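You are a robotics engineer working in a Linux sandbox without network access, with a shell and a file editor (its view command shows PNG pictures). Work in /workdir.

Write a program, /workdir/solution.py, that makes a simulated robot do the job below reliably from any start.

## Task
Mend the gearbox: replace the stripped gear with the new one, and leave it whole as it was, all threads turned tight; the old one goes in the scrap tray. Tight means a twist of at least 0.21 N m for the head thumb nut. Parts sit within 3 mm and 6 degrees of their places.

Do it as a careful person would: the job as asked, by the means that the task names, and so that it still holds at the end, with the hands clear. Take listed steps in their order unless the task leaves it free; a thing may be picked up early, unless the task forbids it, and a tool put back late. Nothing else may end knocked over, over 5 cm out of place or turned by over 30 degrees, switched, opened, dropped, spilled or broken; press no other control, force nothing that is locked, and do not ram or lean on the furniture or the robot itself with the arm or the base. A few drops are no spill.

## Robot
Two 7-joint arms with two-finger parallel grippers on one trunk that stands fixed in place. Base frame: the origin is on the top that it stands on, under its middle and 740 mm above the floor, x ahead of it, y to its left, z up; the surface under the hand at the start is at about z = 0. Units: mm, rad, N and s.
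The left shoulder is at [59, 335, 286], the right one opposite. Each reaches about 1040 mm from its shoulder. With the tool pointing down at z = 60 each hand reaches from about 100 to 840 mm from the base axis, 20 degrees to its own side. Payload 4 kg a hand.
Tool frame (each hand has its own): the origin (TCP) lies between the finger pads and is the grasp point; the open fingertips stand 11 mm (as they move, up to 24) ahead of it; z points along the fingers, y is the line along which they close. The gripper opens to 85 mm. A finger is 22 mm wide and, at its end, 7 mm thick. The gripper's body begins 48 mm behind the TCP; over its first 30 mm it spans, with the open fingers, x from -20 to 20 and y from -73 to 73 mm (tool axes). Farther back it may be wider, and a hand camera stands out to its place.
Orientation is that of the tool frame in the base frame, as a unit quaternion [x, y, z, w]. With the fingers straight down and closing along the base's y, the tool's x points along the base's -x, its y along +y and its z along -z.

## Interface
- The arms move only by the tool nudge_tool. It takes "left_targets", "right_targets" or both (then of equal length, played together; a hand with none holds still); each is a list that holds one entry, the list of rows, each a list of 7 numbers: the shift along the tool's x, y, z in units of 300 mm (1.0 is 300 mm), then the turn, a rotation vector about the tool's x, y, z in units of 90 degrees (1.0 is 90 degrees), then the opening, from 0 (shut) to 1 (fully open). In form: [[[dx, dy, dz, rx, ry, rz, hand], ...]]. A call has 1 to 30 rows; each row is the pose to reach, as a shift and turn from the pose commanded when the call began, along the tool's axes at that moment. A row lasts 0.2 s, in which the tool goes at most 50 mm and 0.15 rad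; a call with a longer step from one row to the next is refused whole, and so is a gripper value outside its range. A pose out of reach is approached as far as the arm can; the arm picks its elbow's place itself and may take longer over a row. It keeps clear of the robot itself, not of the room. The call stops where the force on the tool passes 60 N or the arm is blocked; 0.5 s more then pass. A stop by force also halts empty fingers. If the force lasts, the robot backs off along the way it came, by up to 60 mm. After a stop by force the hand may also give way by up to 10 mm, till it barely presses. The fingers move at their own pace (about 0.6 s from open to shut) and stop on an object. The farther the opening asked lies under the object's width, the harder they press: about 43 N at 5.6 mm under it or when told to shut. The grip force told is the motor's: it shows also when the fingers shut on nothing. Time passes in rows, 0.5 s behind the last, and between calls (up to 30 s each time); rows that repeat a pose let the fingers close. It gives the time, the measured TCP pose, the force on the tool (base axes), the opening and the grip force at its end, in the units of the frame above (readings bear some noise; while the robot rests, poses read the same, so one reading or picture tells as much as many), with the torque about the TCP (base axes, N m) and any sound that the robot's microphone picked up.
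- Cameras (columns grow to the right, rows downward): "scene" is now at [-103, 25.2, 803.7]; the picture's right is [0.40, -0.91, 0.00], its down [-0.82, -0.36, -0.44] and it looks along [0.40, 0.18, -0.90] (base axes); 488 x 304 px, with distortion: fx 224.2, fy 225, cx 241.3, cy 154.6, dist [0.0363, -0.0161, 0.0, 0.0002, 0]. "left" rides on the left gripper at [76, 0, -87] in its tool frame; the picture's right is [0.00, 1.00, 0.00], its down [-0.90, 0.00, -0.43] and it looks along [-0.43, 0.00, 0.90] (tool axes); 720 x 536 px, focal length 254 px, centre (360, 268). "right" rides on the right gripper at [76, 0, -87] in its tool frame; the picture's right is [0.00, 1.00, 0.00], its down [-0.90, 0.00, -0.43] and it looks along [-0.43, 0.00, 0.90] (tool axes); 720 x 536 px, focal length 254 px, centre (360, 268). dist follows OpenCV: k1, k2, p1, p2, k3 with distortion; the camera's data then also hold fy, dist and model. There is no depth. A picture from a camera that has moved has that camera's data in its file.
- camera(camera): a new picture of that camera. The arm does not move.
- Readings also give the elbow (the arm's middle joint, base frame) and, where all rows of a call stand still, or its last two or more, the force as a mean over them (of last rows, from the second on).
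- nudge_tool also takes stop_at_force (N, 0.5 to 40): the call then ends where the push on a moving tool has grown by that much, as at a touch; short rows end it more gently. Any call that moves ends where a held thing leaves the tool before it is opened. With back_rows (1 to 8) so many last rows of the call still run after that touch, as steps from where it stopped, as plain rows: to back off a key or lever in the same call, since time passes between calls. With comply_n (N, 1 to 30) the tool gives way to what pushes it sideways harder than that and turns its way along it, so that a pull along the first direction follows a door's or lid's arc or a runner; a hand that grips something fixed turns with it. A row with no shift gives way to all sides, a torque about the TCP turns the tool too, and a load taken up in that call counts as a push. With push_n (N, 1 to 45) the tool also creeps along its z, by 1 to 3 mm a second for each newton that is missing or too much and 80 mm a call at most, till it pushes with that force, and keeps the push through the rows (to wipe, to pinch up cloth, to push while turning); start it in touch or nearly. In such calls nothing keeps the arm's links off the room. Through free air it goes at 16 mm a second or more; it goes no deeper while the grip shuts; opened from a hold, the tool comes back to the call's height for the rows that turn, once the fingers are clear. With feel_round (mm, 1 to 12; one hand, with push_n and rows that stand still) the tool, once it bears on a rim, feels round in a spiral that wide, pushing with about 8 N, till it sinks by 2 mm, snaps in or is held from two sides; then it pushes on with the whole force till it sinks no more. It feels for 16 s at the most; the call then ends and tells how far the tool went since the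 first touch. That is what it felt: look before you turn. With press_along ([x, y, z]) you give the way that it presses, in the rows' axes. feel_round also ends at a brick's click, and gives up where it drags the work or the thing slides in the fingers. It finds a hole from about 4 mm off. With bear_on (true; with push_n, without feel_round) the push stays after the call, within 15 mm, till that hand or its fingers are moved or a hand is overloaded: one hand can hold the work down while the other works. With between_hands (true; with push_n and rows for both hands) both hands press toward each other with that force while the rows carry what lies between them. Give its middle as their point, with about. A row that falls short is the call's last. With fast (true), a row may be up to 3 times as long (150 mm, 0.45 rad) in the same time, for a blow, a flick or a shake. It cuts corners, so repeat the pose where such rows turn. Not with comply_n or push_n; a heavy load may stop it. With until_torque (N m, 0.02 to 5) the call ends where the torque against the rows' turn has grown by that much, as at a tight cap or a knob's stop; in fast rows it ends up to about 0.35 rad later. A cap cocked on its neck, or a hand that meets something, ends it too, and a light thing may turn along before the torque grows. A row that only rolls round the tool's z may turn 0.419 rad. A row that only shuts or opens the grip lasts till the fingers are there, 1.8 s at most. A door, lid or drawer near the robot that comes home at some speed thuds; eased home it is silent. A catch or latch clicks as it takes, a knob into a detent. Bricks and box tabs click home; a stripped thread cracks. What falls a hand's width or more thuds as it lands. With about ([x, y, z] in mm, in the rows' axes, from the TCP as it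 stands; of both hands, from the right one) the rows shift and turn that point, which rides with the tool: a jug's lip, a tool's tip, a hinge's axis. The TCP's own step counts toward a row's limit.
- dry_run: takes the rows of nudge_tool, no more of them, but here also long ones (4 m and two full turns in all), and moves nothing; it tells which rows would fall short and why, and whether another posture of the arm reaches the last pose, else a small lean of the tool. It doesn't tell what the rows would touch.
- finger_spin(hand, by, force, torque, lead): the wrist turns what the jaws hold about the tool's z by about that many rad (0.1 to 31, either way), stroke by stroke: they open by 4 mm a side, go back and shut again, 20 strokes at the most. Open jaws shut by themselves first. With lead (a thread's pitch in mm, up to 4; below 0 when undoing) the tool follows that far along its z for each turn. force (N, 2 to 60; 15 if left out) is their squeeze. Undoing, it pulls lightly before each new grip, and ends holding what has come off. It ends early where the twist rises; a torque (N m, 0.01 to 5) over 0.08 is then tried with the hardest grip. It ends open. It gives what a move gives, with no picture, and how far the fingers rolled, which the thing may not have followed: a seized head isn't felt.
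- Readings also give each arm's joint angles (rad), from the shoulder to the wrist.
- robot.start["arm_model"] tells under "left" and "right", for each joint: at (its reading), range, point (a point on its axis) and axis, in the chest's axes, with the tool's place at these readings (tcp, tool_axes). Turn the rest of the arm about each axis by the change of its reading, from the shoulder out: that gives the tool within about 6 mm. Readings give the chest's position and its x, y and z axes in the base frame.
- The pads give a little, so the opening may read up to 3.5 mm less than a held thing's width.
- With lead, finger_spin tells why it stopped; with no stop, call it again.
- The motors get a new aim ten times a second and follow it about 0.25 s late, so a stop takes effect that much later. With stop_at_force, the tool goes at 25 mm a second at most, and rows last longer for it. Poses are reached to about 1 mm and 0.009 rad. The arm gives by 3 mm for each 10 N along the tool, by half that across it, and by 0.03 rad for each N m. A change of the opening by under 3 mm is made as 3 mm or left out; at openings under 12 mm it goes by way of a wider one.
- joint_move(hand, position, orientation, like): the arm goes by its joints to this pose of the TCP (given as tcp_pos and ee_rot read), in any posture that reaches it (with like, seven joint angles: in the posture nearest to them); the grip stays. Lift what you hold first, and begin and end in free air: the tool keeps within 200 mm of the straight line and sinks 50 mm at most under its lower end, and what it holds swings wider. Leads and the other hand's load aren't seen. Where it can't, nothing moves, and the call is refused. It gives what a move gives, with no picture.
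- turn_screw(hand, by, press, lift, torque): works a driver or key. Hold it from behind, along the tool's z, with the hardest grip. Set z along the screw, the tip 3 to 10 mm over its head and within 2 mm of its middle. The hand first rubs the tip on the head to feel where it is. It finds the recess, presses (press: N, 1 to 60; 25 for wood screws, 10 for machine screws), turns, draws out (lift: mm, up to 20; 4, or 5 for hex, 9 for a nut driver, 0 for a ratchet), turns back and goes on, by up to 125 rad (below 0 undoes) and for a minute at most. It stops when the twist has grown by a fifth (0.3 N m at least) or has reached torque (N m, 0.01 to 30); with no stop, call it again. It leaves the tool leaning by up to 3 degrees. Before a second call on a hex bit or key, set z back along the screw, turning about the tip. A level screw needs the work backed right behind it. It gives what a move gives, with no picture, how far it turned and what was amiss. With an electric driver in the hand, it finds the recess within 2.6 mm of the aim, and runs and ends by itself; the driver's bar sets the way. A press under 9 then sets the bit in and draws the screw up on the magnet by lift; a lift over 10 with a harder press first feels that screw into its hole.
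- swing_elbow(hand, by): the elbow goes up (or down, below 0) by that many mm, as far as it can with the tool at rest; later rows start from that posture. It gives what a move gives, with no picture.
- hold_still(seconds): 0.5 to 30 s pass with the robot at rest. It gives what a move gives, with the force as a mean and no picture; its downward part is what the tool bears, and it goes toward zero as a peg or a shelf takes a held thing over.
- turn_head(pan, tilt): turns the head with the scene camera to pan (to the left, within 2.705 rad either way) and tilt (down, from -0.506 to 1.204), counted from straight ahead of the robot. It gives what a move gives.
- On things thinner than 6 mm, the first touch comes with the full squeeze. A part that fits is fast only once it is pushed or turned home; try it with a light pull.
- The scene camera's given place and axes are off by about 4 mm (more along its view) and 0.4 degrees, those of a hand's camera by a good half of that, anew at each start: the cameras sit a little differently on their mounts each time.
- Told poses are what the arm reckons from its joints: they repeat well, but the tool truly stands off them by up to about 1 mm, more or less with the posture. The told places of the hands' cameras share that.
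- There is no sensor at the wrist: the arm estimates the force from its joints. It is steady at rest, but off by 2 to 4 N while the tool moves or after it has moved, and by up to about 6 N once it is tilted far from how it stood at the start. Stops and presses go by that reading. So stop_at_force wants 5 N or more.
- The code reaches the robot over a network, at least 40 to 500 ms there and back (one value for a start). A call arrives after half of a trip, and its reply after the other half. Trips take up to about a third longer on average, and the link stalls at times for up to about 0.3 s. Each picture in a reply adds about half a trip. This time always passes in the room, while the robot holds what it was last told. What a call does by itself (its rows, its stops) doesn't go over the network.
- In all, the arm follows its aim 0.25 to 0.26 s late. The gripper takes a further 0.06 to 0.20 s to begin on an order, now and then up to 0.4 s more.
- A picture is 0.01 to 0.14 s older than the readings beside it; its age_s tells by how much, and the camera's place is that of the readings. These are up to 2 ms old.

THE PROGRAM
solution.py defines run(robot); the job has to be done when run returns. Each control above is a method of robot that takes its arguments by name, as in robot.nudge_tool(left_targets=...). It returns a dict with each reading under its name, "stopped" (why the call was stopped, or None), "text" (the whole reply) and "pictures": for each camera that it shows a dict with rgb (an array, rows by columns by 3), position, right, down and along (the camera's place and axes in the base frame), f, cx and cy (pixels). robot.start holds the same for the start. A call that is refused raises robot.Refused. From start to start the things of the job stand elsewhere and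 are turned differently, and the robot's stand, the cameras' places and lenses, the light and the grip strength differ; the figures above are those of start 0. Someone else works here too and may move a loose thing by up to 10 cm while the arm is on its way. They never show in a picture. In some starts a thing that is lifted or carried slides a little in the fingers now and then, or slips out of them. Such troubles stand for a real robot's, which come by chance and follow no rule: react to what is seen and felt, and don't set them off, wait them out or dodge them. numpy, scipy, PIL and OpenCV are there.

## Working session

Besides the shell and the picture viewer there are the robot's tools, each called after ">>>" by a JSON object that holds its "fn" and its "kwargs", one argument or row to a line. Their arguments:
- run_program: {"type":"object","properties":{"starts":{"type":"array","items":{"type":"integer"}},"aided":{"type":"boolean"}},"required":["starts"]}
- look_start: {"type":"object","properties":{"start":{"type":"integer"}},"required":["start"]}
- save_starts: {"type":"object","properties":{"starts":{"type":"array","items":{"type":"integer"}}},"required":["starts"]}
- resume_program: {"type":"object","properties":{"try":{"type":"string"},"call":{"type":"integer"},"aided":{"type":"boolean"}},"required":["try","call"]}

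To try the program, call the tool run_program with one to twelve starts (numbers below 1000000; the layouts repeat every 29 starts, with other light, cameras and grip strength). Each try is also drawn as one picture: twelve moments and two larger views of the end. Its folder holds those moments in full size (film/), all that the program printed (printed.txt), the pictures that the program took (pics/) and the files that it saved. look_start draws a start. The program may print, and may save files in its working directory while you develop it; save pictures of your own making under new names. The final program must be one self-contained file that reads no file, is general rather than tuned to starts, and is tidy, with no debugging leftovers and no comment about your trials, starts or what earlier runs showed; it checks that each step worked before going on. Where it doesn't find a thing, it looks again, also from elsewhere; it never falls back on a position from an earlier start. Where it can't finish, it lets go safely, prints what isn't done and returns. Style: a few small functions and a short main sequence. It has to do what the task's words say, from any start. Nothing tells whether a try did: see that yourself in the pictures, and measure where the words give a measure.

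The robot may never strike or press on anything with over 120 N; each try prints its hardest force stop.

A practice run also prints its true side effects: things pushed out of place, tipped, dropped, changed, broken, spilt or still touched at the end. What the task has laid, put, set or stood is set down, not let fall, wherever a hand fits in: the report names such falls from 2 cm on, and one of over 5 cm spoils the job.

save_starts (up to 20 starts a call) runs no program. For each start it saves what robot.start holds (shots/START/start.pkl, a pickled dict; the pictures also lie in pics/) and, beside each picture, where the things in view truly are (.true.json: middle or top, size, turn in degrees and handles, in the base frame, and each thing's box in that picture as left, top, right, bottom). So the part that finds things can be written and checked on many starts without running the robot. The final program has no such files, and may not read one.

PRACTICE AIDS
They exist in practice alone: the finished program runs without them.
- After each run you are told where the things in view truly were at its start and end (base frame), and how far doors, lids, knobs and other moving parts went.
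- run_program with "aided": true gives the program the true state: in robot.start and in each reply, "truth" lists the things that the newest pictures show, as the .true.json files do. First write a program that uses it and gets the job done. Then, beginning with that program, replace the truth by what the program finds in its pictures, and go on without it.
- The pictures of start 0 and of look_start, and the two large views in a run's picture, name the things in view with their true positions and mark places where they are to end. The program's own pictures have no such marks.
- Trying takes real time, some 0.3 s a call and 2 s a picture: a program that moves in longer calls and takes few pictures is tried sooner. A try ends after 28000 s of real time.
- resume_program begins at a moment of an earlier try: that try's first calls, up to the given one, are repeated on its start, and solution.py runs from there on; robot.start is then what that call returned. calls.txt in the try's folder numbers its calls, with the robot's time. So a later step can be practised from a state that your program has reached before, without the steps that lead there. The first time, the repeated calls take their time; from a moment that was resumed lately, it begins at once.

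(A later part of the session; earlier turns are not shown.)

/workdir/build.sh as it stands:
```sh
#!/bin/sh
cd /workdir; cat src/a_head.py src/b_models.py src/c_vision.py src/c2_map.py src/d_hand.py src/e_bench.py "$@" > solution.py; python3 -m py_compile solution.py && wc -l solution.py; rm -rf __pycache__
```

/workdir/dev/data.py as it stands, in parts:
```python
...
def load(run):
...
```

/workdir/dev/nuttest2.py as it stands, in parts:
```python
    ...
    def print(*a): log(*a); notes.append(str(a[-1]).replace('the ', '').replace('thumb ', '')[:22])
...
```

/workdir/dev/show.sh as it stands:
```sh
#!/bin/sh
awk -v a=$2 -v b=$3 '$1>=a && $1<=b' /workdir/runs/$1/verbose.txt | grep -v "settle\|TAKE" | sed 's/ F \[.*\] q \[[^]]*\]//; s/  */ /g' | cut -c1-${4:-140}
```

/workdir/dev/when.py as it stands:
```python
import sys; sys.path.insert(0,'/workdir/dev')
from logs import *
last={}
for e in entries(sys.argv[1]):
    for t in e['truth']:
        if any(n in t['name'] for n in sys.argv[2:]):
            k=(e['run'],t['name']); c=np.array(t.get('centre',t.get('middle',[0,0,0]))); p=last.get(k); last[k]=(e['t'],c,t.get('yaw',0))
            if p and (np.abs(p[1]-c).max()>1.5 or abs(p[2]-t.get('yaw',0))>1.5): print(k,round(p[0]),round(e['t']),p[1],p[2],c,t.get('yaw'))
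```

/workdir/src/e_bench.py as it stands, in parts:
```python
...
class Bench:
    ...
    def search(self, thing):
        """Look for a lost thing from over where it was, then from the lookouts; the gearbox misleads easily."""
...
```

>>> {"fn": "run_program", "kwargs": {
  "starts": [144,145,146,147,148,149,150,151,152,153],
  "aided": true
}}

```text
start 144: the program ran to its end; ended at 1452 s after 444 calls; force stops 0; side effects: none; picture: runs/046_start144/film.png
truly, at the start (base frame, mm): new gear middle [293.0, 164.0, 12.0], turned 117.0 degrees; bearing block middle [315.0, -90.0, 62.0], turned -90.0 degrees; swash plate middle [310.0, -90.0, 91.0], turned -90.0 degrees; rotor head middle [315.0, -90.0, 115.0], turned -90.0 degrees; head thumb nut middle [315.0, -90.0, 136.0], turned -90.0 degrees; stripped gear middle [315.0, -90.0, 44.0], turned -90.0 degrees; scrap tray top [347.0, 352.0, 4.0], turned -86.0 degrees; leaflet middle [516.0, 8.0, 133.0], turned -82.0 degrees; scrap tray middle [347.0, 352.0, 13.0], turned -86.0 degrees; blue tool box lid middle [623.0, -445.0, 270.0], turned to -0.0 degrees (shut 0.0, open 100.0); blue tool box middle [631.0, -448.0, 115.0], turned 65.0 degrees
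truly, at the end (base frame, mm): new gear middle [315.0, -90.0, 44.0], turned -167.0 degrees; bearing block middle [316.0, -90.0, 62.0], turned -90.0 degrees; swash plate middle [318.0, -94.0, 91.0], turned 30.0 degrees; rotor head middle [315.0, -90.0, 115.0], turned 90.0 degrees; head thumb nut middle [315.0, -90.0, 136.0], turned 80.0 degrees; stripped gear middle [347.0, 353.0, 16.0], turned -120.0 degrees; scrap tray top [347.0, 352.0, 4.0], turned -86.0 degrees; blue tool box lid middle [623.0, -445.0, 270.0], turned to -0.0 degrees (shut 0.0, open 100.0); scrap tray middle [347.0, 352.0, 13.0], turned -86.0 degrees; leaflet middle [531.0, 11.0, 133.0], turned -86.0 degrees; folded orange t-shirt middle [320.0, -473.0, 31.0], turned -89.0 degrees; folded orange t-shirt middle [329.0, -468.0, 10.0], turned -91.0 degrees; blue tool box middle [631.0, -448.0, 115.0], turned 65.0 degrees
truly, parts that move: blue tool box lid turns from 0 (shut) to 100 (open) degrees: -0 at the start, -0 to -0 on the way, -0 at the end
315 DROP rotor head from [   1.7 -152.1   51.7] -> (array([  19.9, -132.5,   15. ]), 0)
322 Setback: the rotor head slipped out of the fingers
394 DROP rotor head from [  -5.1 -159.2   41.4] -> (array([  -0.1, -144.5,   15. ]), 90)
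401 Setback: the rotor head slipped out of the fingers
815 DROP swash plate from [ -9.5 -32.6 150. ] -> (array([-106.1,  -55.5,   12. ]), 170)
822 Setback: the swash plate slipped out of the fingers
1452 The gearbox is mended.

start 145: the program ran to its end; ended at 1533 s after 589 calls; force stops 0; side effects: none; picture: runs/046_start145/film.png
truly, at the start (base frame, mm): new gear middle [142.0, -9.0, 12.0], turned 178.0 degrees; bearing block middle [315.0, -90.0, 62.0], turned -90.0 degrees; swash plate middle [310.0, -90.0, 91.0], turned -90.0 degrees; rotor head middle [315.0, -90.0, 115.0], turned -90.0 degrees; head thumb nut middle [315.0, -90.0, 136.0], turned -90.0 degrees; stripped gear middle [315.0, -90.0, 44.0], turned -90.0 degrees; scrap tray top [265.0, 282.0, 4.0], turned 164.0 degrees; leaflet middle [548.0, -24.0, 133.0], turned -90.0 degrees; scrap tray middle [265.0, 282.0, 13.0], turned 164.0 degrees; blue tool box lid middle [623.0, -445.0, 270.0], turned to -0.0 degrees (shut 0.0, open 100.0)
truly, at the end (base frame, mm): new gear middle [315.0, -89.0, 44.0], turned -92.0 degrees; bearing block middle [315.0, -90.0, 62.0], turned 90.0 degrees; swash plate middle [311.0, -90.0, 91.0], turned -90.0 degrees; rotor head middle [315.0, -91.0, 115.0], turned 91.0 degrees; head thumb nut middle [315.0, -90.0, 136.0], turned -16.0 degrees; stripped gear middle [264.0, 281.0, 16.0], turned -135.0 degrees; scrap tray top [265.0, 282.0, 4.0], turned 164.0 degrees; scrap tray middle [265.0, 282.0, 13.0], turned 164.0 degrees; blue tool box lid middle [623.0, -445.0, 270.0], turned to -0.0 degrees (shut 0.0, open 100.0); folded orange t-shirt middle [320.0, -473.0, 31.0], turned -89.0 degrees; leaflet middle [548.0, -24.0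, 133.0], turned -90.0 degrees; folded orange t-shirt middle [328.0, -468.0, 10.0], turned -91.0 degrees; blue tool box middle [631.0, -448.0, 115.0], turned 65.0 degrees
truly, parts that move: blue tool box lid turns from 0 (shut) to 100 (open) degrees: -0 at the start, -0 to -0 on the way, -0 at the end
284 Setback: the thumb nut slipped out of the fingers
360 DROP rotor head from [  -6.4 -105.4   95. ] -> (array([  25.8, -121.1,   15. ]), 90)
364 Setback: the rotor head slipped out of the fingers
427 Setback: the rotor head slipped out of the fingers
605 DROP bearing block from [ -2.1  64.6 153.9] -> (array([-143.2,  127.9,   12. ]), 172)
610 Setback: the bearing block slipped out of the fingers
714 Setback: the stripped gear slipped out of the fingers
809 DROP bearing block from [ -3.5  36.8 153.5] -> (array([ 1.8, 53.9, 60. ]), 166)
814 Setback: the bearing block slipped out of the fingers
992 Setback: the thumb nut slipped out of the fingers
1038 Setback: the thumb nut slipped out of the fingers
1084 Setback: the thumb nut slipped out of the fingers
1147 Setback: the nut slides over its thread, so it is upside down
1533 The gearbox is mended.

start 146: the program ran to its end; ended at 1023 s after 325 calls; force stops 0; side effects: none; picture: runs/046_start146/film.png
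truly, at the start (base frame, mm): new gear middle [116.0, 78.0, 12.0], turned -72.0 degrees; bearing block middle [265.0, -140.0, 62.0], turned -90.0 degrees; swash plate middle [260.0, -140.0, 91.0], turned -90.0 degrees; rotor head middle [265.0, -140.0, 115.0], turned -90.0 degrees; head thumb nut middle [265.0, -140.0, 136.0], turned -90.0 degrees; stripped gear middle [265.0, -140.0, 44.0], turned -90.0 degrees; scrap tray top [221.0, 270.0, 4.0], turned -95.0 degrees; leaflet middle [503.0, -84.0, 133.0], turned -82.0 degrees; blue tool box lid middle [573.0, -495.0, 270.0], turned to -0.0 degrees (shut 0.0, open 100.0)
truly, at the end (base frame, mm): new gear middle [265.0, -140.0, 44.0], turned 56.0 degrees; bearing block middle [265.0, -140.0, 62.0], turned -90.0 degrees; swash plate middle [260.0, -140.0, 91.0], turned -90.0 degrees; rotor head middle [265.0, -140.0, 115.0], turned -90.0 degrees; head thumb nut middle [265.0, -140.0, 136.0], turned -12.0 degrees; stripped gear middle [225.0, 270.0, 16.0], turned -150.0 degrees; scrap tray top [221.0, 270.0, 4.0], turned -95.0 degrees; blue tool box lid middle [573.0, -495.0, 270.0], turned to -0.0 degrees (shut 0.0, open 100.0); scrap tray middle [221.0, 270.0, 13.0], turned -95.0 degrees; folded orange t-shirt middle [270.0, -523.0, 31.0], turned -89.0 degrees; blue tool box middle [581.0, -498.0, 115.0], turned 65.0 degrees; folded orange t-shirt middle [279.0, -518.0, 10.0], turned -91.0 degrees; leaflet middle [503.0, -84.0, 133.0], turned -82.0 degrees
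truly, parts that move: blue tool box lid turns from 0 (shut) to 100 (open) degrees: -0 at the start, -0 to -0 on the way, -0 at the end
372 DROP shaft collar from [-57.1 -54.7  80. ] -> (array([-50.8, -45. ,  15. ]), 0)
377 Setback: the shaft collar slipped out of the fingers
519 DROP new gear from [-146.8  206.6   43.1] -> (array([-150.8,  216. ,   12. ]), 0)
524 Setback: the new gear slipped out of the fingers
604 DROP bearing block from [  2.3 122.2  43.1] -> (array([  5.2, 150. ,   6. ]), 0)
609 Setback: the bearing block slipped out of the fingers
1022 The gearbox is mended.

start 147: the program ran to its end; ended at 1168 s after 401 calls; force stops 0; side effects: none; picture: runs/046_start147/film.png
truly, at the start (base frame, mm): new gear middle [193.0, 65.0, 12.0], turned 178.0 degrees; bearing block middle [315.0, -90.0, 62.0], turned -90.0 degrees; swash plate middle [310.0, -90.0, 91.0], turned -90.0 degrees; rotor head middle [315.0, -90.0, 115.0], turned -90.0 degrees; head thumb nut middle [315.0, -90.0, 136.0], turned -90.0 degrees; stripped gear middle [315.0, -90.0, 44.0], turned -90.0 degrees; scrap tray top [253.0, 325.0, 4.0], turned -127.0 degrees; scrap tray middle [253.0, 325.0, 13.0], turned -127.0 degrees; leaflet middle [516.0, 22.0, 133.0], turned -77.0 degrees; blue tool box lid middle [623.0, -445.0, 270.0], turned to -0.0 degrees (shut 0.0, open 100.0)
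truly, at the end (base frame, mm): new gear middle [315.0, -90.0, 44.0], turned -77.0 degrees; bearing block middle [315.0, -91.0, 62.0], turned -90.0 degrees; swash plate middle [310.0, -90.0, 91.0], turned -90.0 degrees; rotor head middle [315.0, -89.0, 115.0], turned 90.0 degrees; head thumb nut middle [315.0, -90.0, 136.0], turned 76.0 degrees; stripped gear middle [254.0, 325.0, 16.0], turned -128.0 degrees; scrap tray top [253.0, 325.0, 4.0], turned -127.0 degrees; blue tool box lid middle [623.0, -445.0, 270.0], turned to -0.0 degrees (shut 0.0, open 100.0); scrap tray middle [253.0, 325.0, 13.0], turned -127.0 degrees; leaflet middle [517.0, 22.0, 133.0], turned -77.0 degrees; folded orange t-shirt middle [320.0, -473.0, 31.0], turned -89.0 degrees; folded orange t-shirt middle [328.0, -468.0, 10.0], turned -91.0 degrees; blue tool box middle [631.0, -448.0, 115.0], turned 65.0 degrees
truly, parts that move: blue tool box lid turns from 0 (shut) to 100 (open) degrees: -0 at the start, -0 to -0 on the way, -0 at the end
309 DROP rotor head from [   7.7 -116.4   65.4] -> (array([ -28.5, -160.3,   15. ]), 90)
314 Setback: the rotor head slipped out of the fingers
531 DROP stripped gear from [ 14.6  33.5 150.3] -> (array([ 47.5, 122.7,  12. ]), 180)
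535 Setback: the stripped gear slipped out of the fingers
714 DROP bearing block from [-27.6 152.1  49.2] -> (array([-29.5, 175.7,   6. ]), 0)
719 Setback: the bearing block slipped out of the fingers
879 Setback: the thumb nut slipped out of the fingers
1168 The gearbox is mended.

start 148: the program ran to its end; ended at 1217 s after 386 calls; force stops 0; side effects: none; picture: runs/046_start148/film.png
truly, at the start (base frame, mm): new gear middle [166.0, -13.0, 12.0], turned 51.0 degrees; bearing block middle [315.0, -90.0, 62.0], turned -90.0 degrees; swash plate middle [310.0, -90.0, 91.0], turned -90.0 degrees; rotor head middle [315.0, -90.0, 115.0], turned -90.0 degrees; head thumb nut middle [315.0, -90.0, 136.0], turned -90.0 degrees; stripped gear middle [315.0, -90.0, 44.0], turned -90.0 degrees; scrap tray top [219.0, 324.0, 4.0], turned -64.0 degrees; leaflet middle [512.0, -36.0, 133.0], turned -84.0 degrees; blue tool box lid middle [623.0, -445.0, 270.0], turned to -0.0 degrees (shut 0.0, open 100.0); blue tool box middle [631.0, -448.0, 115.0], turned 65.0 degrees; scrap tray middle [219.0, 324.0, 13.0], turned -64.0 degrees
truly, at the end (base frame, mm): new gear middle [315.0, -90.0, 44.0], turned 157.0 degrees; bearing block middle [315.0, -91.0, 62.0], turned -90.0 degrees; swash plate middle [310.0, -90.0, 91.0], turned -90.0 degrees; rotor head middle [316.0, -90.0, 115.0], turned 90.0 degrees; head thumb nut middle [315.0, -90.0, 136.0], turned -136.0 degrees; stripped gear middle [221.0, 320.0, 16.0], turned -121.0 degrees; scrap tray top [219.0, 324.0, 4.0], turned -64.0 degrees; blue tool box lid middle [623.0, -445.0, 270.0], turned to -0.0 degrees (shut 0.0, open 100.0); scrap tray middle [219.0, 324.0, 13.0],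 turned -64.0 degrees; folded orange t-shirt middle [320.0, -473.0, 31.0], turned -89.0 degrees; leaflet middle [512.0, -36.0, 133.0], turned -84.0 degrees; folded orange t-shirt middle [328.0, -468.0, 10.0], turned -91.0 degrees; blue tool box middle [631.0, -448.0, 115.0], turned 65.0 degrees
truly, parts that move: blue tool box lid turns from 0 (shut) to 100 (open) degrees: -0 at the start, -0 to -0 on the way, -0 at the end
275 DROP thumb nut from [-95.  -51.7  40. ] -> (array([-89.3, -49.3,   7. ]), 0)
280 Setback: the thumb nut slipped out of the fingers
359 DROP rotor head from [ -7.8 -55.3 137.4] -> (array([-213.3,  -69.3,   15. ]), 90)
365 Setback: the rotor head slipped out of the fingers
430 DROP rotor head from [-67.3 -32.3 145.9] -> (array([-214.3,  -45.3,   15. ]), 90)
435 Setback: the rotor head slipped out of the fingers
500 Setback: the rotor head slipped out of the fingers
1217 The gearbox is mended.

start 149: the program ran to its end; ended at 1019 s after 346 calls; force stops 0; side effects: none; picture: runs/046_start149/film.png
truly, at the start (base frame, mm): new gear middle [167.0, 193.0, 12.0], turned 156.0 degrees; bearing block middle [315.0, -90.0, 62.0], turned -90.0 degrees; swash plate middle [310.0, -90.0, 91.0], turned -90.0 degrees; rotor head middle [315.0, -90.0, 115.0], turned -90.0 degrees; head thumb nut middle [315.0, -90.0, 136.0], turned -90.0 degrees; stripped gear middle [315.0, -90.0, 44.0], turned -90.0 degrees; scrap tray top [315.0, 352.0, 4.0], turned -87.0 degrees; leaflet middle [527.0, 138.0, 133.0], turned -86.0 degrees; scrap tray middle [315.0, 352.0, 13.0], turned -87.0 degrees; blue tool box lid middle [623.0, -445.0, 270.0], turned to -0.0 degrees (shut 0.0, open 100.0)
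truly, at the end (base frame, mm): new gear middle [315.0, -90.0, 44.0], turned -113.0 degrees; bearing block middle [315.0, -90.0, 62.0], turned -90.0 degrees; swash plate middle [309.0, -90.0, 91.0], turned -90.0 degrees; rotor head middle [316.0, -90.0, 115.0], turned -91.0 degrees; head thumb nut middle [315.0, -90.0, 136.0], turned 76.0 degrees; stripped gear middle [311.0, 354.0, 16.0], turned 77.0 degrees; scrap tray top [315.0, 352.0, 4.0], turned -87.0 degrees; blue tool box lid middle [623.0, -445.0, 270.0], turned to -0.0 degrees (shut 0.0, open 100.0); leaflet middle [527.0, 138.0, 133.0], turned -86.0 degrees; scrap tray middle [315.0, 352.0, 13.0], turned -87.0 degrees; folded orange t-shirt middle [320.0, -473.0, 31.0], turned -89.0 degrees; folded orange t-shirt middle [328.0, -468.0, 10.0], turned -91.0 degrees; blue tool box middle [631.0, -448.0, 115.0], turned 65.0 degrees
truly, parts that move: blue tool box lid turns from 0 (shut) to 100 (open) degrees: -0 at the start, -0 to -0 on the way, -0 at the end
359 DROP shaft collar from [-114.4   -1.9   70.1] -> (array([-49.8,  26.7,  15. ]), 0)
363 Setback: the shaft collar slipped out of the fingers
467 DROP stripped gear from [ 65.  229.   62.4] -> (array([ 66.2, 225.7,  18. ]), 10)
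472 Setback: the stripped gear slipped out of the fingers
597 DROP bearing block from [-0.5 88.3 97.7] -> (array([  2.2, 102.7,  11. ]), 9)
601 Setback: the bearing block slipped out of the fingers
1019 The gearbox is mended.

start 150: the program ran to its end; ended at 999 s after 322 calls; force stops 0; side effects: none; picture: runs/046_start150/film.png
truly, at the start (base frame, mm): new gear middle [158.0, 120.0, 12.0], turned -50.0 degrees; bearing block middle [265.0, -90.0, 62.0], turned -90.0 degrees; swash plate middle [260.0, -90.0, 91.0], turned -90.0 degrees; rotor head middle [265.0, -90.0, 115.0], turned -90.0 degrees; head thumb nut middle [265.0, -90.0, 136.0], turned -90.0 degrees; stripped gear middle [265.0, -90.0, 44.0], turned -90.0 degrees; scrap tray top [241.0, 279.0, 4.0], turned -95.0 degrees; tail rotor middle [570.0, 124.0, 541.0], turned to -0.0 degrees (shut 0.0, open 360.0); leaflet middle [492.0, -9.0, 133.0], turned -91.0 degrees; scrap tray middle [241.0, 279.0, 13.0], turned -95.0 degrees; blue tool box lid middle [573.0, -445.0, 270.0], turned to -0.0 degrees (shut 0.0, open 100.0)
truly, at the end (base frame, mm): new gear middle [266.0, -90.0, 44.0], turned 55.0 degrees; bearing block middle [265.0, -89.0, 62.0], turned -90.0 degrees; swash plate middle [267.0, -86.0, 91.0], turned 150.0 degrees; rotor head middle [264.0, -90.0, 115.0], turned -89.0 degrees; head thumb nut middle [265.0, -90.0, 136.0], turned 29.0 degrees; stripped gear middle [244.0, 278.0, 16.0], turned -135.0 degrees; scrap tray top [241.0, 279.0, 4.0], turned -95.0 degrees; blue tool box lid middle [573.0, -445.0, 270.0], turned to -0.0 degrees (shut 0.0, open 100.0); scrap tray middle [241.0, 279.0, 13.0], turned -95.0 degrees; tail rotor middle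 [570.0, 124.0, 541.0], turned to -0.0 degrees (shut 0.0, open 360.0); leaflet middle [492.0, -9.0, 133.0], turned -91.0 degrees; folded orange t-shirt middle [270.0, -473.0, 31.0], turned -89.0 degrees; blue tool box middle [581.0, -448.0, 115.0], turned 65.0 degrees; folded orange t-shirt middle [278.0, -468.0, 10.0], turned -91.0 degrees
truly, parts that move: tail rotor turns from 0 (shut) to 360 (open) degrees: -0 at the start, -0 to -0 on the way, -0 at the end; blue tool box lid turns from 0 (shut) to 100 (open) degrees: -0 at the start, -0 to -0 on the way, -0 at the end
309 DROP rotor head from [  -0.  -160.    40.1] -> (array([  -4.3, -144.8,   15. ]), 0)
313 Setback: the rotor head slipped out of the fingers
401 DROP swash plate from [-57.8 -12.1 110.8] -> (array([-118.3,   -1.8,    9. ]), 0)
405 Setback: the swash plate slipped out of the fingers
456 DROP swash plate from [-143.6  -24.    41.6] -> (array([-139.3,   -6.8,    9. ]), 0)
460 Setback: the swash plate slipped out of the fingers
999 The gearbox is mended.

start 151: the program ran to its end; ended at 946 s after 371 calls; force stops 0; side effects: none; picture: runs/046_start151/film.png
truly, at the start (base frame, mm): new gear middle [172.0, 34.0, 12.0], turned -131.0 degrees; bearing block middle [315.0, -140.0, 62.0], turned -90.0 degrees; swash plate middle [310.0, -140.0, 91.0], turned -90.0 degrees; rotor head middle [315.0, -140.0, 115.0], turned -90.0 degrees; head thumb nut middle [315.0, -140.0, 136.0], turned -90.0 degrees; stripped gear middle [315.0, -140.0, 44.0], turned -90.0 degrees; scrap tray top [288.0, 285.0, 4.0], turned -73.0 degrees; blue tool box lid middle [623.0, -495.0, 270.0], turned to -0.0 degrees (shut 0.0, open 100.0); leaflet middle [556.0, -64.0, 133.0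], turned -81.0 degrees; blue tool box middle [631.0, -498.0, 115.0], turned 65.0 degrees; scrap tray middle [288.0, 285.0, 13.0], turned -73.0 degrees; folded orange t-shirt middle [320.0, -523.0, 31.0], turned -89.0 degrees; folded orange t-shirt middle [329.0, -518.0, 10.0], turned -91.0 degrees
truly, at the end (base frame, mm): new gear middle [315.0, -140.0, 44.0], turned -44.0 degrees; bearing block middle [315.0, -140.0, 62.0], turned -90.0 degrees; swash plate middle [310.0, -140.0, 91.0], turned -90.0 degrees; rotor head middle [320.0, -346.0, 15.0], turned -141.0 degrees; head thumb nut middle [187.0, -220.0, 7.0], turned 124.0 degrees; stripped gear middle [288.0, 284.0, 16.0], turned -130.0 degrees; scrap tray top [288.0, 285.0, 4.0], turned -73.0 degrees; blue tool box lid middle [623.0, -495.0, 270.0], turned to -0.0 degrees (shut 0.0, open 100.0); scrap tray middle [288.0, 285.0, 13.0], turned -73.0 degrees; folded orange t-shirt middle [320.0, -523.0, 31.0], turned -89.0 degrees; folded orange t-shirt middle [329.0, -518.0, 10.0], turned -91.0 degrees; blue tool box middle [631.0, -498.0, 115.0], turned 65.0 degrees; leaflet middle [556.0, -64.0, 133.0], turned -81.0 degrees
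truly, parts that move: blue tool box lid turns from 0 (shut) to 100 (open) degrees: -0 at the start, -0 to -0 on the way, -0 at the end
267 DROP thumb nut from [-114.4  -58.8   40. ] -> (array([-110.7,  -56.4,    7. ]), 0)
271 Setback: the thumb nut slipped out of the fingers
480 DROP new gear from [-118.6  136.    44.3] -> (array([-138.7,  164.6,   12. ]), 0)
484 Setback: the new gear slipped out of the fingers
632 DROP rotor head from [ -5.  -27.4 150. ] -> (array([ 12.3, -91.4,  26. ]), 90)
636 Setback: the rotor head slipped out of the fingers
728 Setback: the fingers cannot get at the rotor head
778 Setback: the fingers cannot get at the rotor head
826 Setback: the fingers cannot get at the rotor head
875 Setback: the fingers cannot get at the rotor head
923 Setback: the fingers cannot get at the rotor head
946 Not done: fit rotor head

start 152: the program ran to its end; ended at 1044 s after 340 calls; force stops 0; side effects: none; picture: runs/046_start152/film.png
truly, at the start (base frame, mm): new gear middle [195.0, 69.0, 12.0], turned -61.0 degrees; bearing block middle [265.0, -140.0, 62.0], turned -90.0 degrees; swash plate middle [260.0, -140.0, 91.0], turned -90.0 degrees; rotor head middle [265.0, -140.0, 115.0], turned -90.0 degrees; head thumb nut middle [265.0, -140.0, 136.0], turned -90.0 degrees; stripped gear middle [265.0, -140.0, 44.0], turned -90.0 degrees; scrap tray top [248.0, 261.0, 4.0], turned -95.0 degrees; scrap tray middle [248.0, 261.0, 13.0], turned -95.0 degrees; leaflet middle [535.0, -75.0, 133.0], turned -86.0 degrees; blue tool box lid middle [573.0, -495.0, 270.0], turned to -0.0 degrees (shut 0.0, open 100.0)
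truly, at the end (base frame, mm): new gear middle [265.0, -140.0, 44.0], turned 24.0 degrees; bearing block middle [265.0, -139.0, 62.0], turned -90.0 degrees; swash plate middle [260.0, -140.0, 91.0], turned -90.0 degrees; rotor head middle [265.0, -140.0, 115.0], turned -90.0 degrees; head thumb nut middle [265.0, -140.0, 136.0], turned 73.0 degrees; stripped gear middle [248.0, 264.0, 16.0], turned -150.0 degrees; scrap tray top [248.0, 261.0, 4.0], turned -95.0 degrees; blue tool box lid middle [573.0, -495.0, 270.0], turned to -0.0 degrees (shut 0.0, open 100.0); scrap tray middle [248.0, 261.0, 13.0], turned -95.0 degrees; folded orange t-shirt middle [270.0, -523.0, 31.0], turned -89.0 degrees; blue tool box middle [581.0, -498.0, 115.0], turned 65.0 degrees; folded orange t-shirt middle [279.0, -518.0, 10.0], turned -91.0 degrees; leaflet middle [535.0, -75.0, 133.0], turned -86.0 degrees
truly, parts that move: blue tool box lid turns from 0 (shut) to 100 (open) degrees: -0 at the start, -0 to -0 on the way, -0 at the end
272 DROP thumb nut from [-71.  -45.9  87.3] -> (array([-128.5,  -45.7,    7. ]), 0)
277 Setback: the thumb nut slipped out of the fingers
345 Setback: the rotor head slipped out of the fingers
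434 Setback: the shaft collar slipped out of the fingers
557 Setback: the new gear slipped out of the fingers
685 DROP swash plate from [ -57.7 -103.3   58.8] -> (array([ -65.5, -102.7,    9. ]), 0)
690 Setback: the swash plate slipped out of the fingers
1044 The gearbox is mended.

start 153: the program ran to its end; ended at 1103 s after 488 calls; force stops 0; side effects: none; picture: runs/046_start153/film.png
truly, at the start (base frame, mm): new gear middle [234.0, 67.0, 12.0], turned 27.0 degrees; bearing block middle [265.0, -140.0, 62.0], turned -90.0 degrees; swash plate middle [260.0, -140.0, 91.0], turned -90.0 degrees; rotor head middle [265.0, -140.0, 115.0], turned -90.0 degrees; head thumb nut middle [265.0, -140.0, 136.0], turned -90.0 degrees; stripped gear middle [265.0, -140.0, 44.0], turned -90.0 degrees; scrap tray top [257.0, 293.0, 4.0], turned -110.0 degrees; tail rotor middle [570.0, 74.0, 541.0], turned to -0.0 degrees (shut 0.0, open 360.0); leaflet middle [544.0, -92.0, 133.0], turned -96.0 degrees; scrap tray middle [257.0, 293.0, 13.0], turned -110.0 degrees; blue tool box lid middle [573.0, -495.0, 270.0], turned to -0.0 degrees (shut 0.0, open 100.0)
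truly, at the end (base frame, mm): new gear middle [265.0, -141.0, 44.0], turned 114.0 degrees; bearing block middle [265.0, -140.0, 62.0], turned -90.0 degrees; shaft collar middle [265.0, -141.0, 75.0], turned 171.0 degrees; swash plate middle [146.0, -18.0, 29.0], turned 150.0 degrees; rotor head middle [265.0, -300.0, 15.0], turned -120.0 degrees; head thumb nut middle [105.0, -188.0, 7.0], turned 83.0 degrees; stripped gear middle [260.0, 293.0, 16.0], turned -135.0 degrees; scrap tray top [257.0, 293.0, 4.0], turned -110.0 degrees; blue tool box lid middle [573.0, -495.0, 270.0], turned to -0.0 degrees (shut 0.0, open 100.0); scrap tray middle [257.0, 293.0, 13.0], turned -110.0 degrees; tail rotor middle [570.0, 74.0, 541.0], turned to -0.0 degrees (shut 0.0, open 360.0); folded orange t-shirt middle [270.0, -523.0, 31.0], turned -89.0 degrees; blue tool box middle [581.0, -498.0, 115.0], turned 65.0 degrees; folded orange t-shirt middle [278.0, -518.0, 10.0], turned -91.0 degrees
truly, parts that move: tail rotor turns from 0 (shut) to 360 (open) degrees: -0 at the start, -0 to -0 on the way, -0 at the end; blue tool box lid turns from 0 (shut) to 100 (open) degrees: -0 at the start, -0 to -0 on the way, -0 at the end
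333 DROP swash plate from [-86.    1.3  76.1] -> (array([-102.4,  -26.9,    9. ]), 180)
338 Setback: the swash plate slipped out of the fingers
547 DROP new gear from [-31.2 206.3  41.2] -> (array([-30.4, 206.1,  12. ]), 0)
552 Setback: the new gear slipped out of the fingers
656 DROP shaft collar from [-114.8  -34.9   55.7] -> (array([-85.4, -77.9,  10. ]), 90)
660 Setback: the shaft collar slipped out of the fingers
705 Setback: the fingers missed the shaft collar
936 Setback: a pose was out of reach
946 Setback: joint_move was refused: it found no way there; nothing moved
949 Setback: joint_move was refused: it found no way there; nothing moved
1017 Setback: a pose was out of reach
1027 Setback: joint_move was refused: it found no way there; nothing moved
1093 Setback: a pose was out of reach
1103 Not done: fit swash plate
```

```bash
cd /workdir && ./build.sh && cp -r src old/src046 && python3 dev/when.py '046*' leaflet | head
```

```text
1237 solution.py
('046_start144', 'leaflet') 1033 1067 [516.   8. 133.] -82.0 [531.  11. 133.] -86.0
```

```bash
cd /workdir && dev/show.sh 046_start144 1020 1068 150 | grep -v track; echo; dev/show.sh 046_start151 640 730 160 | grep -v track | tail -22; echo; dev/show.sh 046_start153 860 950 200 | grep -v track | tail -32
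```

```text
1021.7 . l [311.9 -83.6 118.8] h118 p30 w28.1 ['stopped in row 19 (left hand): the force on the tool changed by as much as was asked; the commanded po
1021.7 lower -> -0.2
1023.0 . l [311.9 -83.6 118.7] h118 p30 w40.7 
1025.1 . l [311.5 -83.3 132.2] h118 p30 w40.7 
1025.1 see swash plate True [315.1 -89.5 82. ] y149.4 t0 true [318.0, -94.0, 91.0] 30.0 tilt 0 ERR [-0.3 8.8 0. ] -0.6
1025.1 FIT rotor head
1025.1 grip 12 lean 9
1028.3 . l [311.5 -83.3 132.2] h118 p30 w40.7 
1033.3 . l [ 138.8 -183.6 65.6] h126 p9 w40.7 
1033.3 see rotor head True [ 141.9 -187.8 32.6] y125.8 t174 true [140.0, -186.0, 15.0] 126.0 tilt 0 ERR [ 1. -0.5 2.6] -0.2
1035.8 . l [ 138.9 -183.5 65.6] h126 p9 w40.7 
1038.4 . l [ 139.7 -183.9 34.6] h126 p9 w40.7 
1039.8 . l [ 139.3 -183.9 34.5] h126 p9 w30.0 
1039.8 LAY_ASIDE rotor head
1046.0 . l [ 247.7 -228.2 117.8] h-138 p40 w30.0 
1048.3 . l [ 299. -313.3 116.6] h-120 p60 w30.0 
1048.3 LOWER
1051.6 . l [ 299. -313.9 73.2] h-120 p60 w30.0 
1051.6 lower -> -3.8
1052.9 . l [ 298.8 -313.8 71.1] h-120 p60 w42.2 
1054.0 . l [ 307.3 -298.4 81.1] h-120 p60 w42.2 
1055.9 . l [ 307.8 -298.5 86.5] h-120 p60 w42.2 
1055.9 SEARCH rotor head
1061.8 . l [ 376. -110. 118.6] h179 p8 w42.2 
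1066.6 . l [ 299.6 -314.3 220.1] h90 p30 w42.2 

 688.2 . l [ 307. -261.6 72.1] h45 p15 w28.1 
 689.2 . l [ 306.4 -261.8 71.5] h45 p15 w28.1 
 689.2 see rotor head True [ 316.1 -222.6 27.2] y-134.6 t92 true [328.0, -232.0, 26.0] -135.0 tilt 90 ERR [-1.2 -1. 0.7] 0.4
 691.4 . l [ 305.7 -263.4 71. ] h45 p15 w28.1 
 694.0 . l [ 304.3 -262.2 34.7] h45 p15 w28.1 
 695.6 . l [ 305. -262.9 35. ] h46 p16 w17.9 
 695.6 LAY_ASIDE rotor head
 700.2 . l [ 284. -343.9 73.9] h30 p60 w17.9 
 700.2 LOWER
 703.6 . l [ 284.8 -345. 33.5] h30 p61 w17.9 ['stopped in row 12 (left hand): the force on the tool changed by as much as was asked; the commanded pose now l']
 703.6 lower -> 0.2
 704.6 . l [ 284.8 -344.3 33.3] h30 p60 w29.7 
 705.7 . l [ 275.3 -329.6 43.4] h30 p60 w29.7 
 707.6 . l [ 276. -328.9 72.6] h30 p60 w29.7 
 707.6 SEARCH rotor head
 712.2 . l [ 316.3 -333.4 219.9] h90 p30 w29.7 
 721.1 . l [ 242.2 -370.7 90.3] h120 p30 w29.7 
 724.3 . l [ 271.5 -261.3 90.1] h120 p30 w29.7 
 727.5 . l [ 381. -290.6 90.4] h120 p30 w29.7 
 727.5 study #50 0.90 rotor head [ 321.6 -347.9] [ 310.6 -334.3 15.6] y-140.7 t91 true [320.0, -346.0, 15.0] -141.0 tilt 90 ERR [0.1 0.1 0.4] 0.3 30s
 727.5 Setback: the fingers cannot get at the rotor head
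 727.5 LET_GO

 877.2 . l [156.1 -4.6 33.1] h-120 p50 w60.1 
 878.0 . l [163.6 8.7 46. ] h-120 p50 w60.1 
 879.7 . l [164. 9.5 66.9] h-120 p50 w60.1 
 879.7 SEARCH swash plate
 885.0 . l [207.5 151.6 166.7] h143 p1 w60.1 
 888.4 . l [152.3 -11.9 220.1] h90 p30 w60.1 
 897.9 . l [186.7 54.8 89.6] h-15 p30 w60.1 
 901.2 . l [242.2 -43. 90.4] h-15 p30 w60.1 
 904.6 . l [ 144.8 -100. 90. ] h-15 p30 w60.1 
 904.6 study #61 0.82 swash plate [146.1 -17.3] [150.2 -9.9 23.9] y150.2 t90 true [146.0, -18.0, 29.0] 150.0 tilt 90 ERR [-0.8 0.6 -0. ] 0.2 21s
 904.6 grip 4 lean 31
 914.1 . l [144.8 -99.9 90.1] h-15 p30 w60.1 
 919.2 . l [242.8 0.2 80.7] h67 p2 w60.1 
 924.2 . l [212.8 93.3 80.9] h157 p2 w60.1 
 930.1 . l [151. -5.9 81.3] h-124 p31 w60.1 
 930.1 see swash plate True [150.7 -9.5 23.9] y150.8 t90 true [146.0, -18.0, 29.0] 150.0 tilt 90 ERR [-0.2 1. -0. ] 0.8
 932.4 . l [151.3 -5. 80.8] h-123 p31 w60.1 
 935.5 . l [152.5 -7. 40. ] h-123 p31 w60.1 ['left hand out of reach, approached as far as the arm can: row 12 (row 12: joint 4, 5 at its end (1 is at the s']
 935.5 Setback: a pose was out of reach
 935.5 LET_GO
 936.5 . l [152.5 -7. 40.1] h-123 p31 w72.0 
 939.4 . l [153.2 -6.5 300.5] h-123 p31 w72.0 
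 944.6 . l [290.7 200.8 329.5] h70 p28 w72.0 
 945.6 . l [290.8 200.9 329.7] h70 p28 w84.8 
 945.6 Setback: joint_move was refused: it found no way there; nothing moved
 945.6 LET_GO
 946.7 . l [290.8 200.9 329.7] h70 p28 w84.8 
 947.5 . l [290.8 200.9 329.7] h70 p28 w84.8 
 948.4 . l [289.9 199.8 329.5] h70 p28 w84.8 
 949.3 . l [290. 199.9 329.6] h70 p28 w84.8 
 949.3 Setback: joint_move was refused: it found no way there; nothing moved
 949.3 LET_GO
```

```bash
cd /workdir && q(){ awk -v a=$2 -v b=$3 '$1>=a && $1<=b' runs/$1/verbose.txt | grep ' q ' | sed 's/ F \[[^]]*\]//; s/  */ /g' | cut -c1-110; }; q 046_start153 800 946 | awk 'NR%2==1' | tail -24; echo; q 046_start153 946 1103 | awk 'NR%3==1' | tail -14; echo; q 046_start144 1039 1067; python3 - <<'E'
import pickle
s=pickle.load(open('/workdir/shots/0/start.pkl','rb')); m=s['arm_model']['left']
for k,v in m.items(): print(k,v)
E
```

```text
 801.0 . l [156.6 27.7 89.5] h-15 p30 w32.3 q [ 0.4 0.8 -0.8 1.9 0.2 1. 2.1] 
 807.4 . l [ 115.5 -127.5 89.5] h-15 p30 w32.3 q [ 0.8 1. -0.8 1.5 0.2 1.1 1.9] 
 812.8 . l [124.1 -42.3 65.4] h15 p30 w32.3 q [ 0.5 0.8 -0.8 2. 0. 0.6 1.8] 
 816.7 . l [124. -43.2 27.9] h15 p30 w32.3 q [ 0.5 0.9 -0.7 2. 0.1 0.5 1.8] 
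 822.2 . l [ 264.7 -131.6 178.2] h90 p30 w21.6 q [ 0.7 0.4 -0.4 2. -0.4 0.3 0.9] 
 828.7 . l [ 264.5 -133.3 95. ] h90 p30 w21.6 q [ 0.6 0.6 -0.5 2.1 -0.3 0.1 0.9] 
 830.9 . l [ 264.4 -133.3 94.8] h90 p30 w33.6 q [ 0.6 0.6 -0.5 2.1 -0.3 0.1 0.9] 
 835.2 . l [ 263.9 -132.9 175.7] h90 p30 w60.3 q [ 0.7 0.4 -0.4 2. -0.3 0.3 0.9] 
 841.8 . l [ 3.7 -187.8 61.6] h-27 p40 w60.8 q [ 1.1 1.2 -0.8 1.1 0.2 1.4 2. ] 
 846.2 . l [ 4. -188.1 25.8] h-27 p40 w60.8 q [ 1.1 1.3 -0.8 1.1 0.2 1.3 2. ] 
 863.5 . l [240.2 -54.6 138.5] h58 p2 w48.0 q [ 0.9 0.5 -0.3 1.8 0.1 0.8 0.9] 
 872.9 . l [156.3 -4.6 73.8] h-120 p50 w48.0 q [ 0.5 0.8 -0. 2.5 -1.7 0.9 0.2] 
 877.2 . l [156.1 -4.6 33.1] h-120 p50 w60.1 q [ 0.5 0.9 -0. 2.5 -1.8 0.9 0.4] 
 879.7 . l [164. 9.5 66.9] h-120 p50 w60.1 q [ 0.5 0.8 0. 2.5 -1.7 0.9 0.3] 
 888.4 . l [152.3 -11.9 220.1] h90 p30 w60.1 q [ 1.3 -0. 0.2 2.4 -0.6 0.4 0.9] 
 901.2 . l [242.2 -43. 90.4] h-15 p30 w60.1 q [ 0.9 0.8 0.1 1.5 -0.4 1.3 2.7] 
 914.1 . l [144.8 -99.9 90.1] h-15 p30 w60.1 q [ 1.1 0.8 0. 1.6 -0.4 1.2 2.5] 
 924.2 . l [212.8 93.3 80.9] h157 p2 w60.1 q [ 1.7 0.5 1. 2.4 -0.8 0.7 0.4] 
 932.4 . l [151.3 -5. 80.8] h-123 p31 w60.1 q [ 0.6 0.5 -0.4 2.5 -2.2 0.3 0.2] 
 936.5 . l [152.5 -7. 40.1] h-123 p31 w72.0 q [ 0.5 0.8 -0.6 2.5 -3.1 0.3 1.2] 
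 944.6 . l [290.7 200.8 329.5] h70 p28 w72.0 q [-0.4 1.4 -2.7 1.9 -2.3 -2. 3.1] 

 946.7 . l [290.8 200.9 329.7] h70 p28 w84.8 q [-0.4 1.4 -2.7 1.9 -2.3 -2. 3.1] 
 949.3 . l [290. 199.9 329.6] h70 p28 w84.8 q [-0.4 1.4 -2.7 1.9 -2.3 -2. 3.1] 
 952.0 . l [290. 199.9 329.4] h70 p28 w84.8 q [-0.4 1.4 -2.7 1.9 -2.3 -2. 3.1] 
 970.7 . l [151.8 -9.5 218.6] h90 p30 w84.8 q [ 0.5 -0. -0.6 2.4 -0.7 0.4 1.1] 
 986.5 . l [145.6 -99.8 89.7] h-15 p30 w84.8 q [ 0.7 0.9 -0.6 1.5 0.1 1.1 2.1] 
1006.0 . l [209.5 93.1 81.2] h156 p2 w60.1 q [ 1.3 0.4 0.4 2.3 -0.4 0.5 -0.2] 
1017.4 . l [152.4 -7.8 66.8] h-123 p30 w60.1 q [ 0.4 0.7 -0.7 2.5 -3. 0.3 1. ] ['left hand out of reach, appro
1026.2 . l [291.1 199.9 329.3] h70 p28 w72.0 q [-0.4 1.4 -2.7 1.9 -2.3 -2. 3.1] 
1029.2 . l [291. 199.7 329.2] h70 p28 w84.8 q [-0.4 1.4 -2.7 1.9 -2.3 -2. 3.1] 
1041.5 . l [289.8 200.1 330.3] h70 p28 w84.8 q [ 0. -0. 0. 1.9 -0.5 1.4 2.1] 
1059.3 . l [242.4 -43.3 108.6] h-15 p30 w84.8 q [ 0.5 0.9 -0.6 1.5 0.1 1.3 2.3] 
1077.5 . l [242.2 0.4 80.8] h67 p2 w60.1 q [ 1. 0.5 -0.1 2.1 0. 0.6 0.9] 
1090.0 . l [151.5 -5.6 81.7] h-123 p31 w60.1 q [ 0.5 0.5 -0.5 2.5 -2.5 0.3 0.5] 
1096.5 . l [153.2 -6.4 300. ] h-123 p31 w72.0 q [-0.5 0.6 -2. 2.1 -2.7 -0.8 0.4] 

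1039.8 . l [ 139.3 -183.9 34.5] h126 p9 w30.0 q [ 0.8 1.4 -1.5 1.7 -1.6 -1.4 1.6] 
1046.0 . l [ 247.7 -228.2 117.8] h-138 p40 w30.0 q [ 0.3 1.5 -1.6 1.5 -2.1 -1.1 0.7] 
1048.3 . l [ 299. -313.3 116.6] h-120 p60 w30.0 q [ 0.3 1.7 -1.7 1.4 -2. -0.7 0.7] 
1051.6 . l [ 299. -313.9 73.2] h-120 p60 w30.0 q [ 0.3 1.8 -1.7 1.4 -2. -0.7 0.7] 
1052.9 . l [ 298.8 -313.8 71.1] h-120 p60 w42.2 q [ 0.3 1.8 -1.7 1.4 -2. -0.7 0.7] 
1054.0 . l [ 307.3 -298.4 81.1] h-120 p60 w42.2 q [ 0.2 1.8 -1.7 1.4 -2. -0.7 0.7] 
1055.9 . l [ 307.8 -298.5 86.5] h-120 p60 w42.2 q [ 0.2 1.8 -1.7 1.4 -2. -0.7 0.7] 
1061.8 . l [ 376. -110. 118.6] h179 p8 w42.2 q [ 0.4 1.3 -1.6 1.3 -1.9 -1.6 1.5] 
1066.6 . l [ 299.6 -314.3 220.1] h90 p30 w42.2 q [ 0.6 1.3 -1.8 1.3 -1.6 -1.4 2.8] 
at [-0.17017, 0.24766, -0.69639, 1.55823, 0.1604, 1.39207, 2.60281]
range [[-3.05433, 3.05433], [-2.19911, 2.19911], [-3.05433, 3.05433], [0.03491, 2.53073], [-3.05433, 3.05433], [-2.04204, 2.04204], [-3.05433, 3.05433]]
point [[60.0, 330.0, -128.3], [59.1, 335.3, 0.0], [108.8, 350.3, 204.0], [156.6, 353.6, 409.0], [329.5, 242.7, 373.3], [418.9, 189.0, 354.7], [419.1, 188.7, 187.2]]
axis [[0.0, 0.0, -1.0], [-0.1694, 0.9855, 0.0], [0.2416, 0.0415, 0.9695], [0.4829, 0.8614, -0.1572], [0.8446, -0.5056, -0.1759], [0.5136, 0.858, 0.0], [0.0017, -0.001, -1.0]]
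slides [False, False, False, False, False, False, False]
tcp [419.4, 188.5, 45.2]
tool_axes [[-1.0, 0.0005, -0.0017], [0.0005, 1.0, -0.001], [0.0017, -0.001, -1.0]]
```

```bash
cd /workdir && python3 - <<'E'
import glob,re,numpy as np
for f in sorted(glob.glob('runs/04[2356]*/verbose.txt')):
    Q=[]
    for l in open(f):
        m=re.search(r'^ *([\d.]+) +\. l .* q \[([^]]*)\]',l)
        if m: Q.append([float(m[1]),*map(float,m[2].split())])
    Q=np.array(Q)[2:]
    fl=(np.abs(Q[:,5])>1.57)&(Q[:,6]<0); ez=286+420*np.cos(Q[:,2]); side=np.abs(np.sin(Q[:,3])*np.sin(Q[:,2]))
    ok=~fl
    print(f.split('/')[1][:3]+'/'+f.split('/')[1][9:],'flipped',fl.sum(),f'(from {Q[fl,0].min():.0f})' if fl.any() else '',f'| else: |q5|max {np.abs(Q[ok,5]).max():.1f} q6min {Q[ok,6].min():.1f} elbow z min {ez[ok].min():.0f} side max {side[ok].max():.2f}',f'| flipped: z min {ez[fl].min():.0f}' if fl.any() else '')
E
```

```text
042/110 flipped 0  | else: |q5|max 0.8 q6min 0.0 elbow z min 438 side max 0.83 
042/111 flipped 0  | else: |q5|max 0.9 q6min -0.1 elbow z min 547 side max 0.70 
042/112 flipped 0  | else: |q5|max 0.8 q6min -0.1 elbow z min 513 side max 0.67 
042/113 flipped 0  | else: |q5|max 0.8 q6min -0.1 elbow z min 477 side max 0.71 
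042/114 flipped 0  | else: |q5|max 0.8 q6min -0.1 elbow z min 547 side max 0.67 
042/115 flipped 0  | else: |q5|max 0.8 q6min -0.1 elbow z min 513 side max 0.70 
042/116 flipped 0  | else: |q5|max 0.8 q6min -0.0 elbow z min 547 side max 0.70 
042/117 flipped 0  | else: |q5|max 0.8 q6min -0.1 elbow z min 477 side max 0.75 
043/118 flipped 0  | else: |q5|max 0.9 q6min -0.1 elbow z min 513 side max 0.64 
043/119 flipped 20 (from 486) | else: |q5|max 1.5 q6min -1.7 elbow z min 316 side max 0.91 | flipped: z min 316
043/120 flipped 0  | else: |q5|max 0.8 q6min -1.1 elbow z min 316 side max 0.77 
043/121 flipped 0  | else: |q5|max 0.5 q6min 0.4 elbow z min 547 side max 0.50 
043/122 flipped 33 (from 473) | else: |q5|max 1.5 q6min -1.0 elbow z min 274 side max 0.93 | flipped: z min 357
043/123 flipped 25 (from 514) | else: |q5|max 1.0 q6min -0.9 elbow z min 398 side max 0.54 | flipped: z min 477
045/136 flipped 0  | else: |q5|max 0.7 q6min -0.1 elbow z min 477 side max 0.64 
045/137 flipped 0  | else: |q5|max 1.2 q6min -0.1 elbow z min 357 side max 0.71 
045/138 flipped 0  | else: |q5|max 1.4 q6min -0.0 elbow z min 438 side max 0.77 
045/139 flipped 0  | else: |q5|max 0.8 q6min -0.1 elbow z min 438 side max 0.71 
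045/140 flipped 0  | else: |q5|max 0.7 q6min 0.0 elbow z min 438 side max 0.83 
045/141 flipped 0  | else: |q5|max 0.9 q6min -0.2 elbow z min 477 side max 0.54 
045/142 flipped 0  | else: |q5|max 1.1 q6min -0.1 elbow z min 438 side max 0.89 
045/143 flipped 0  | else: |q5|max 0.8 q6min 0.0 elbow z min 438 side max 0.90 
046/144 flipped 72 (from 891) | else: |q5|max 1.5 q6min -1.5 elbow z min 232 side max 1.00 | flipped: z min 191
046/145 flipped 0  | else: |q5|max 1.4 q6min -1.0 elbow z min 357 side max 0.81 
046/146 flipped 0  | else: |q5|max 1.0 q6min -0.1 elbow z min 477 side max 0.71 
046/147 flipped 0  | else: |q5|max 2.7 q6min -0.1 elbow z min 438 side max 0.75 
046/148 flipped 0  | else: |q5|max 2.6 q6min -0.9 elbow z min 477 side max 0.64 
046/149 flipped 0  | else: |q5|max 0.9 q6min 0.0 elbow z min 477 side max 0.71 
046/150 flipped 0  | else: |q5|max 0.8 q6min -0.1 elbow z min 513 side max 0.67 
046/151 flipped 0  | else: |q5|max 0.7 q6min -0.7 elbow z min 438 side max 0.53 
046/152 flipped 0  | else: |q5|max 0.8 q6min -0.1 elbow z min 477 side max 0.70 
046/153 flipped 21 (from 939) | else: |q5|max 3.1 q6min -0.1 elbow z min 398 side max 0.73 | flipped: z min 357
```

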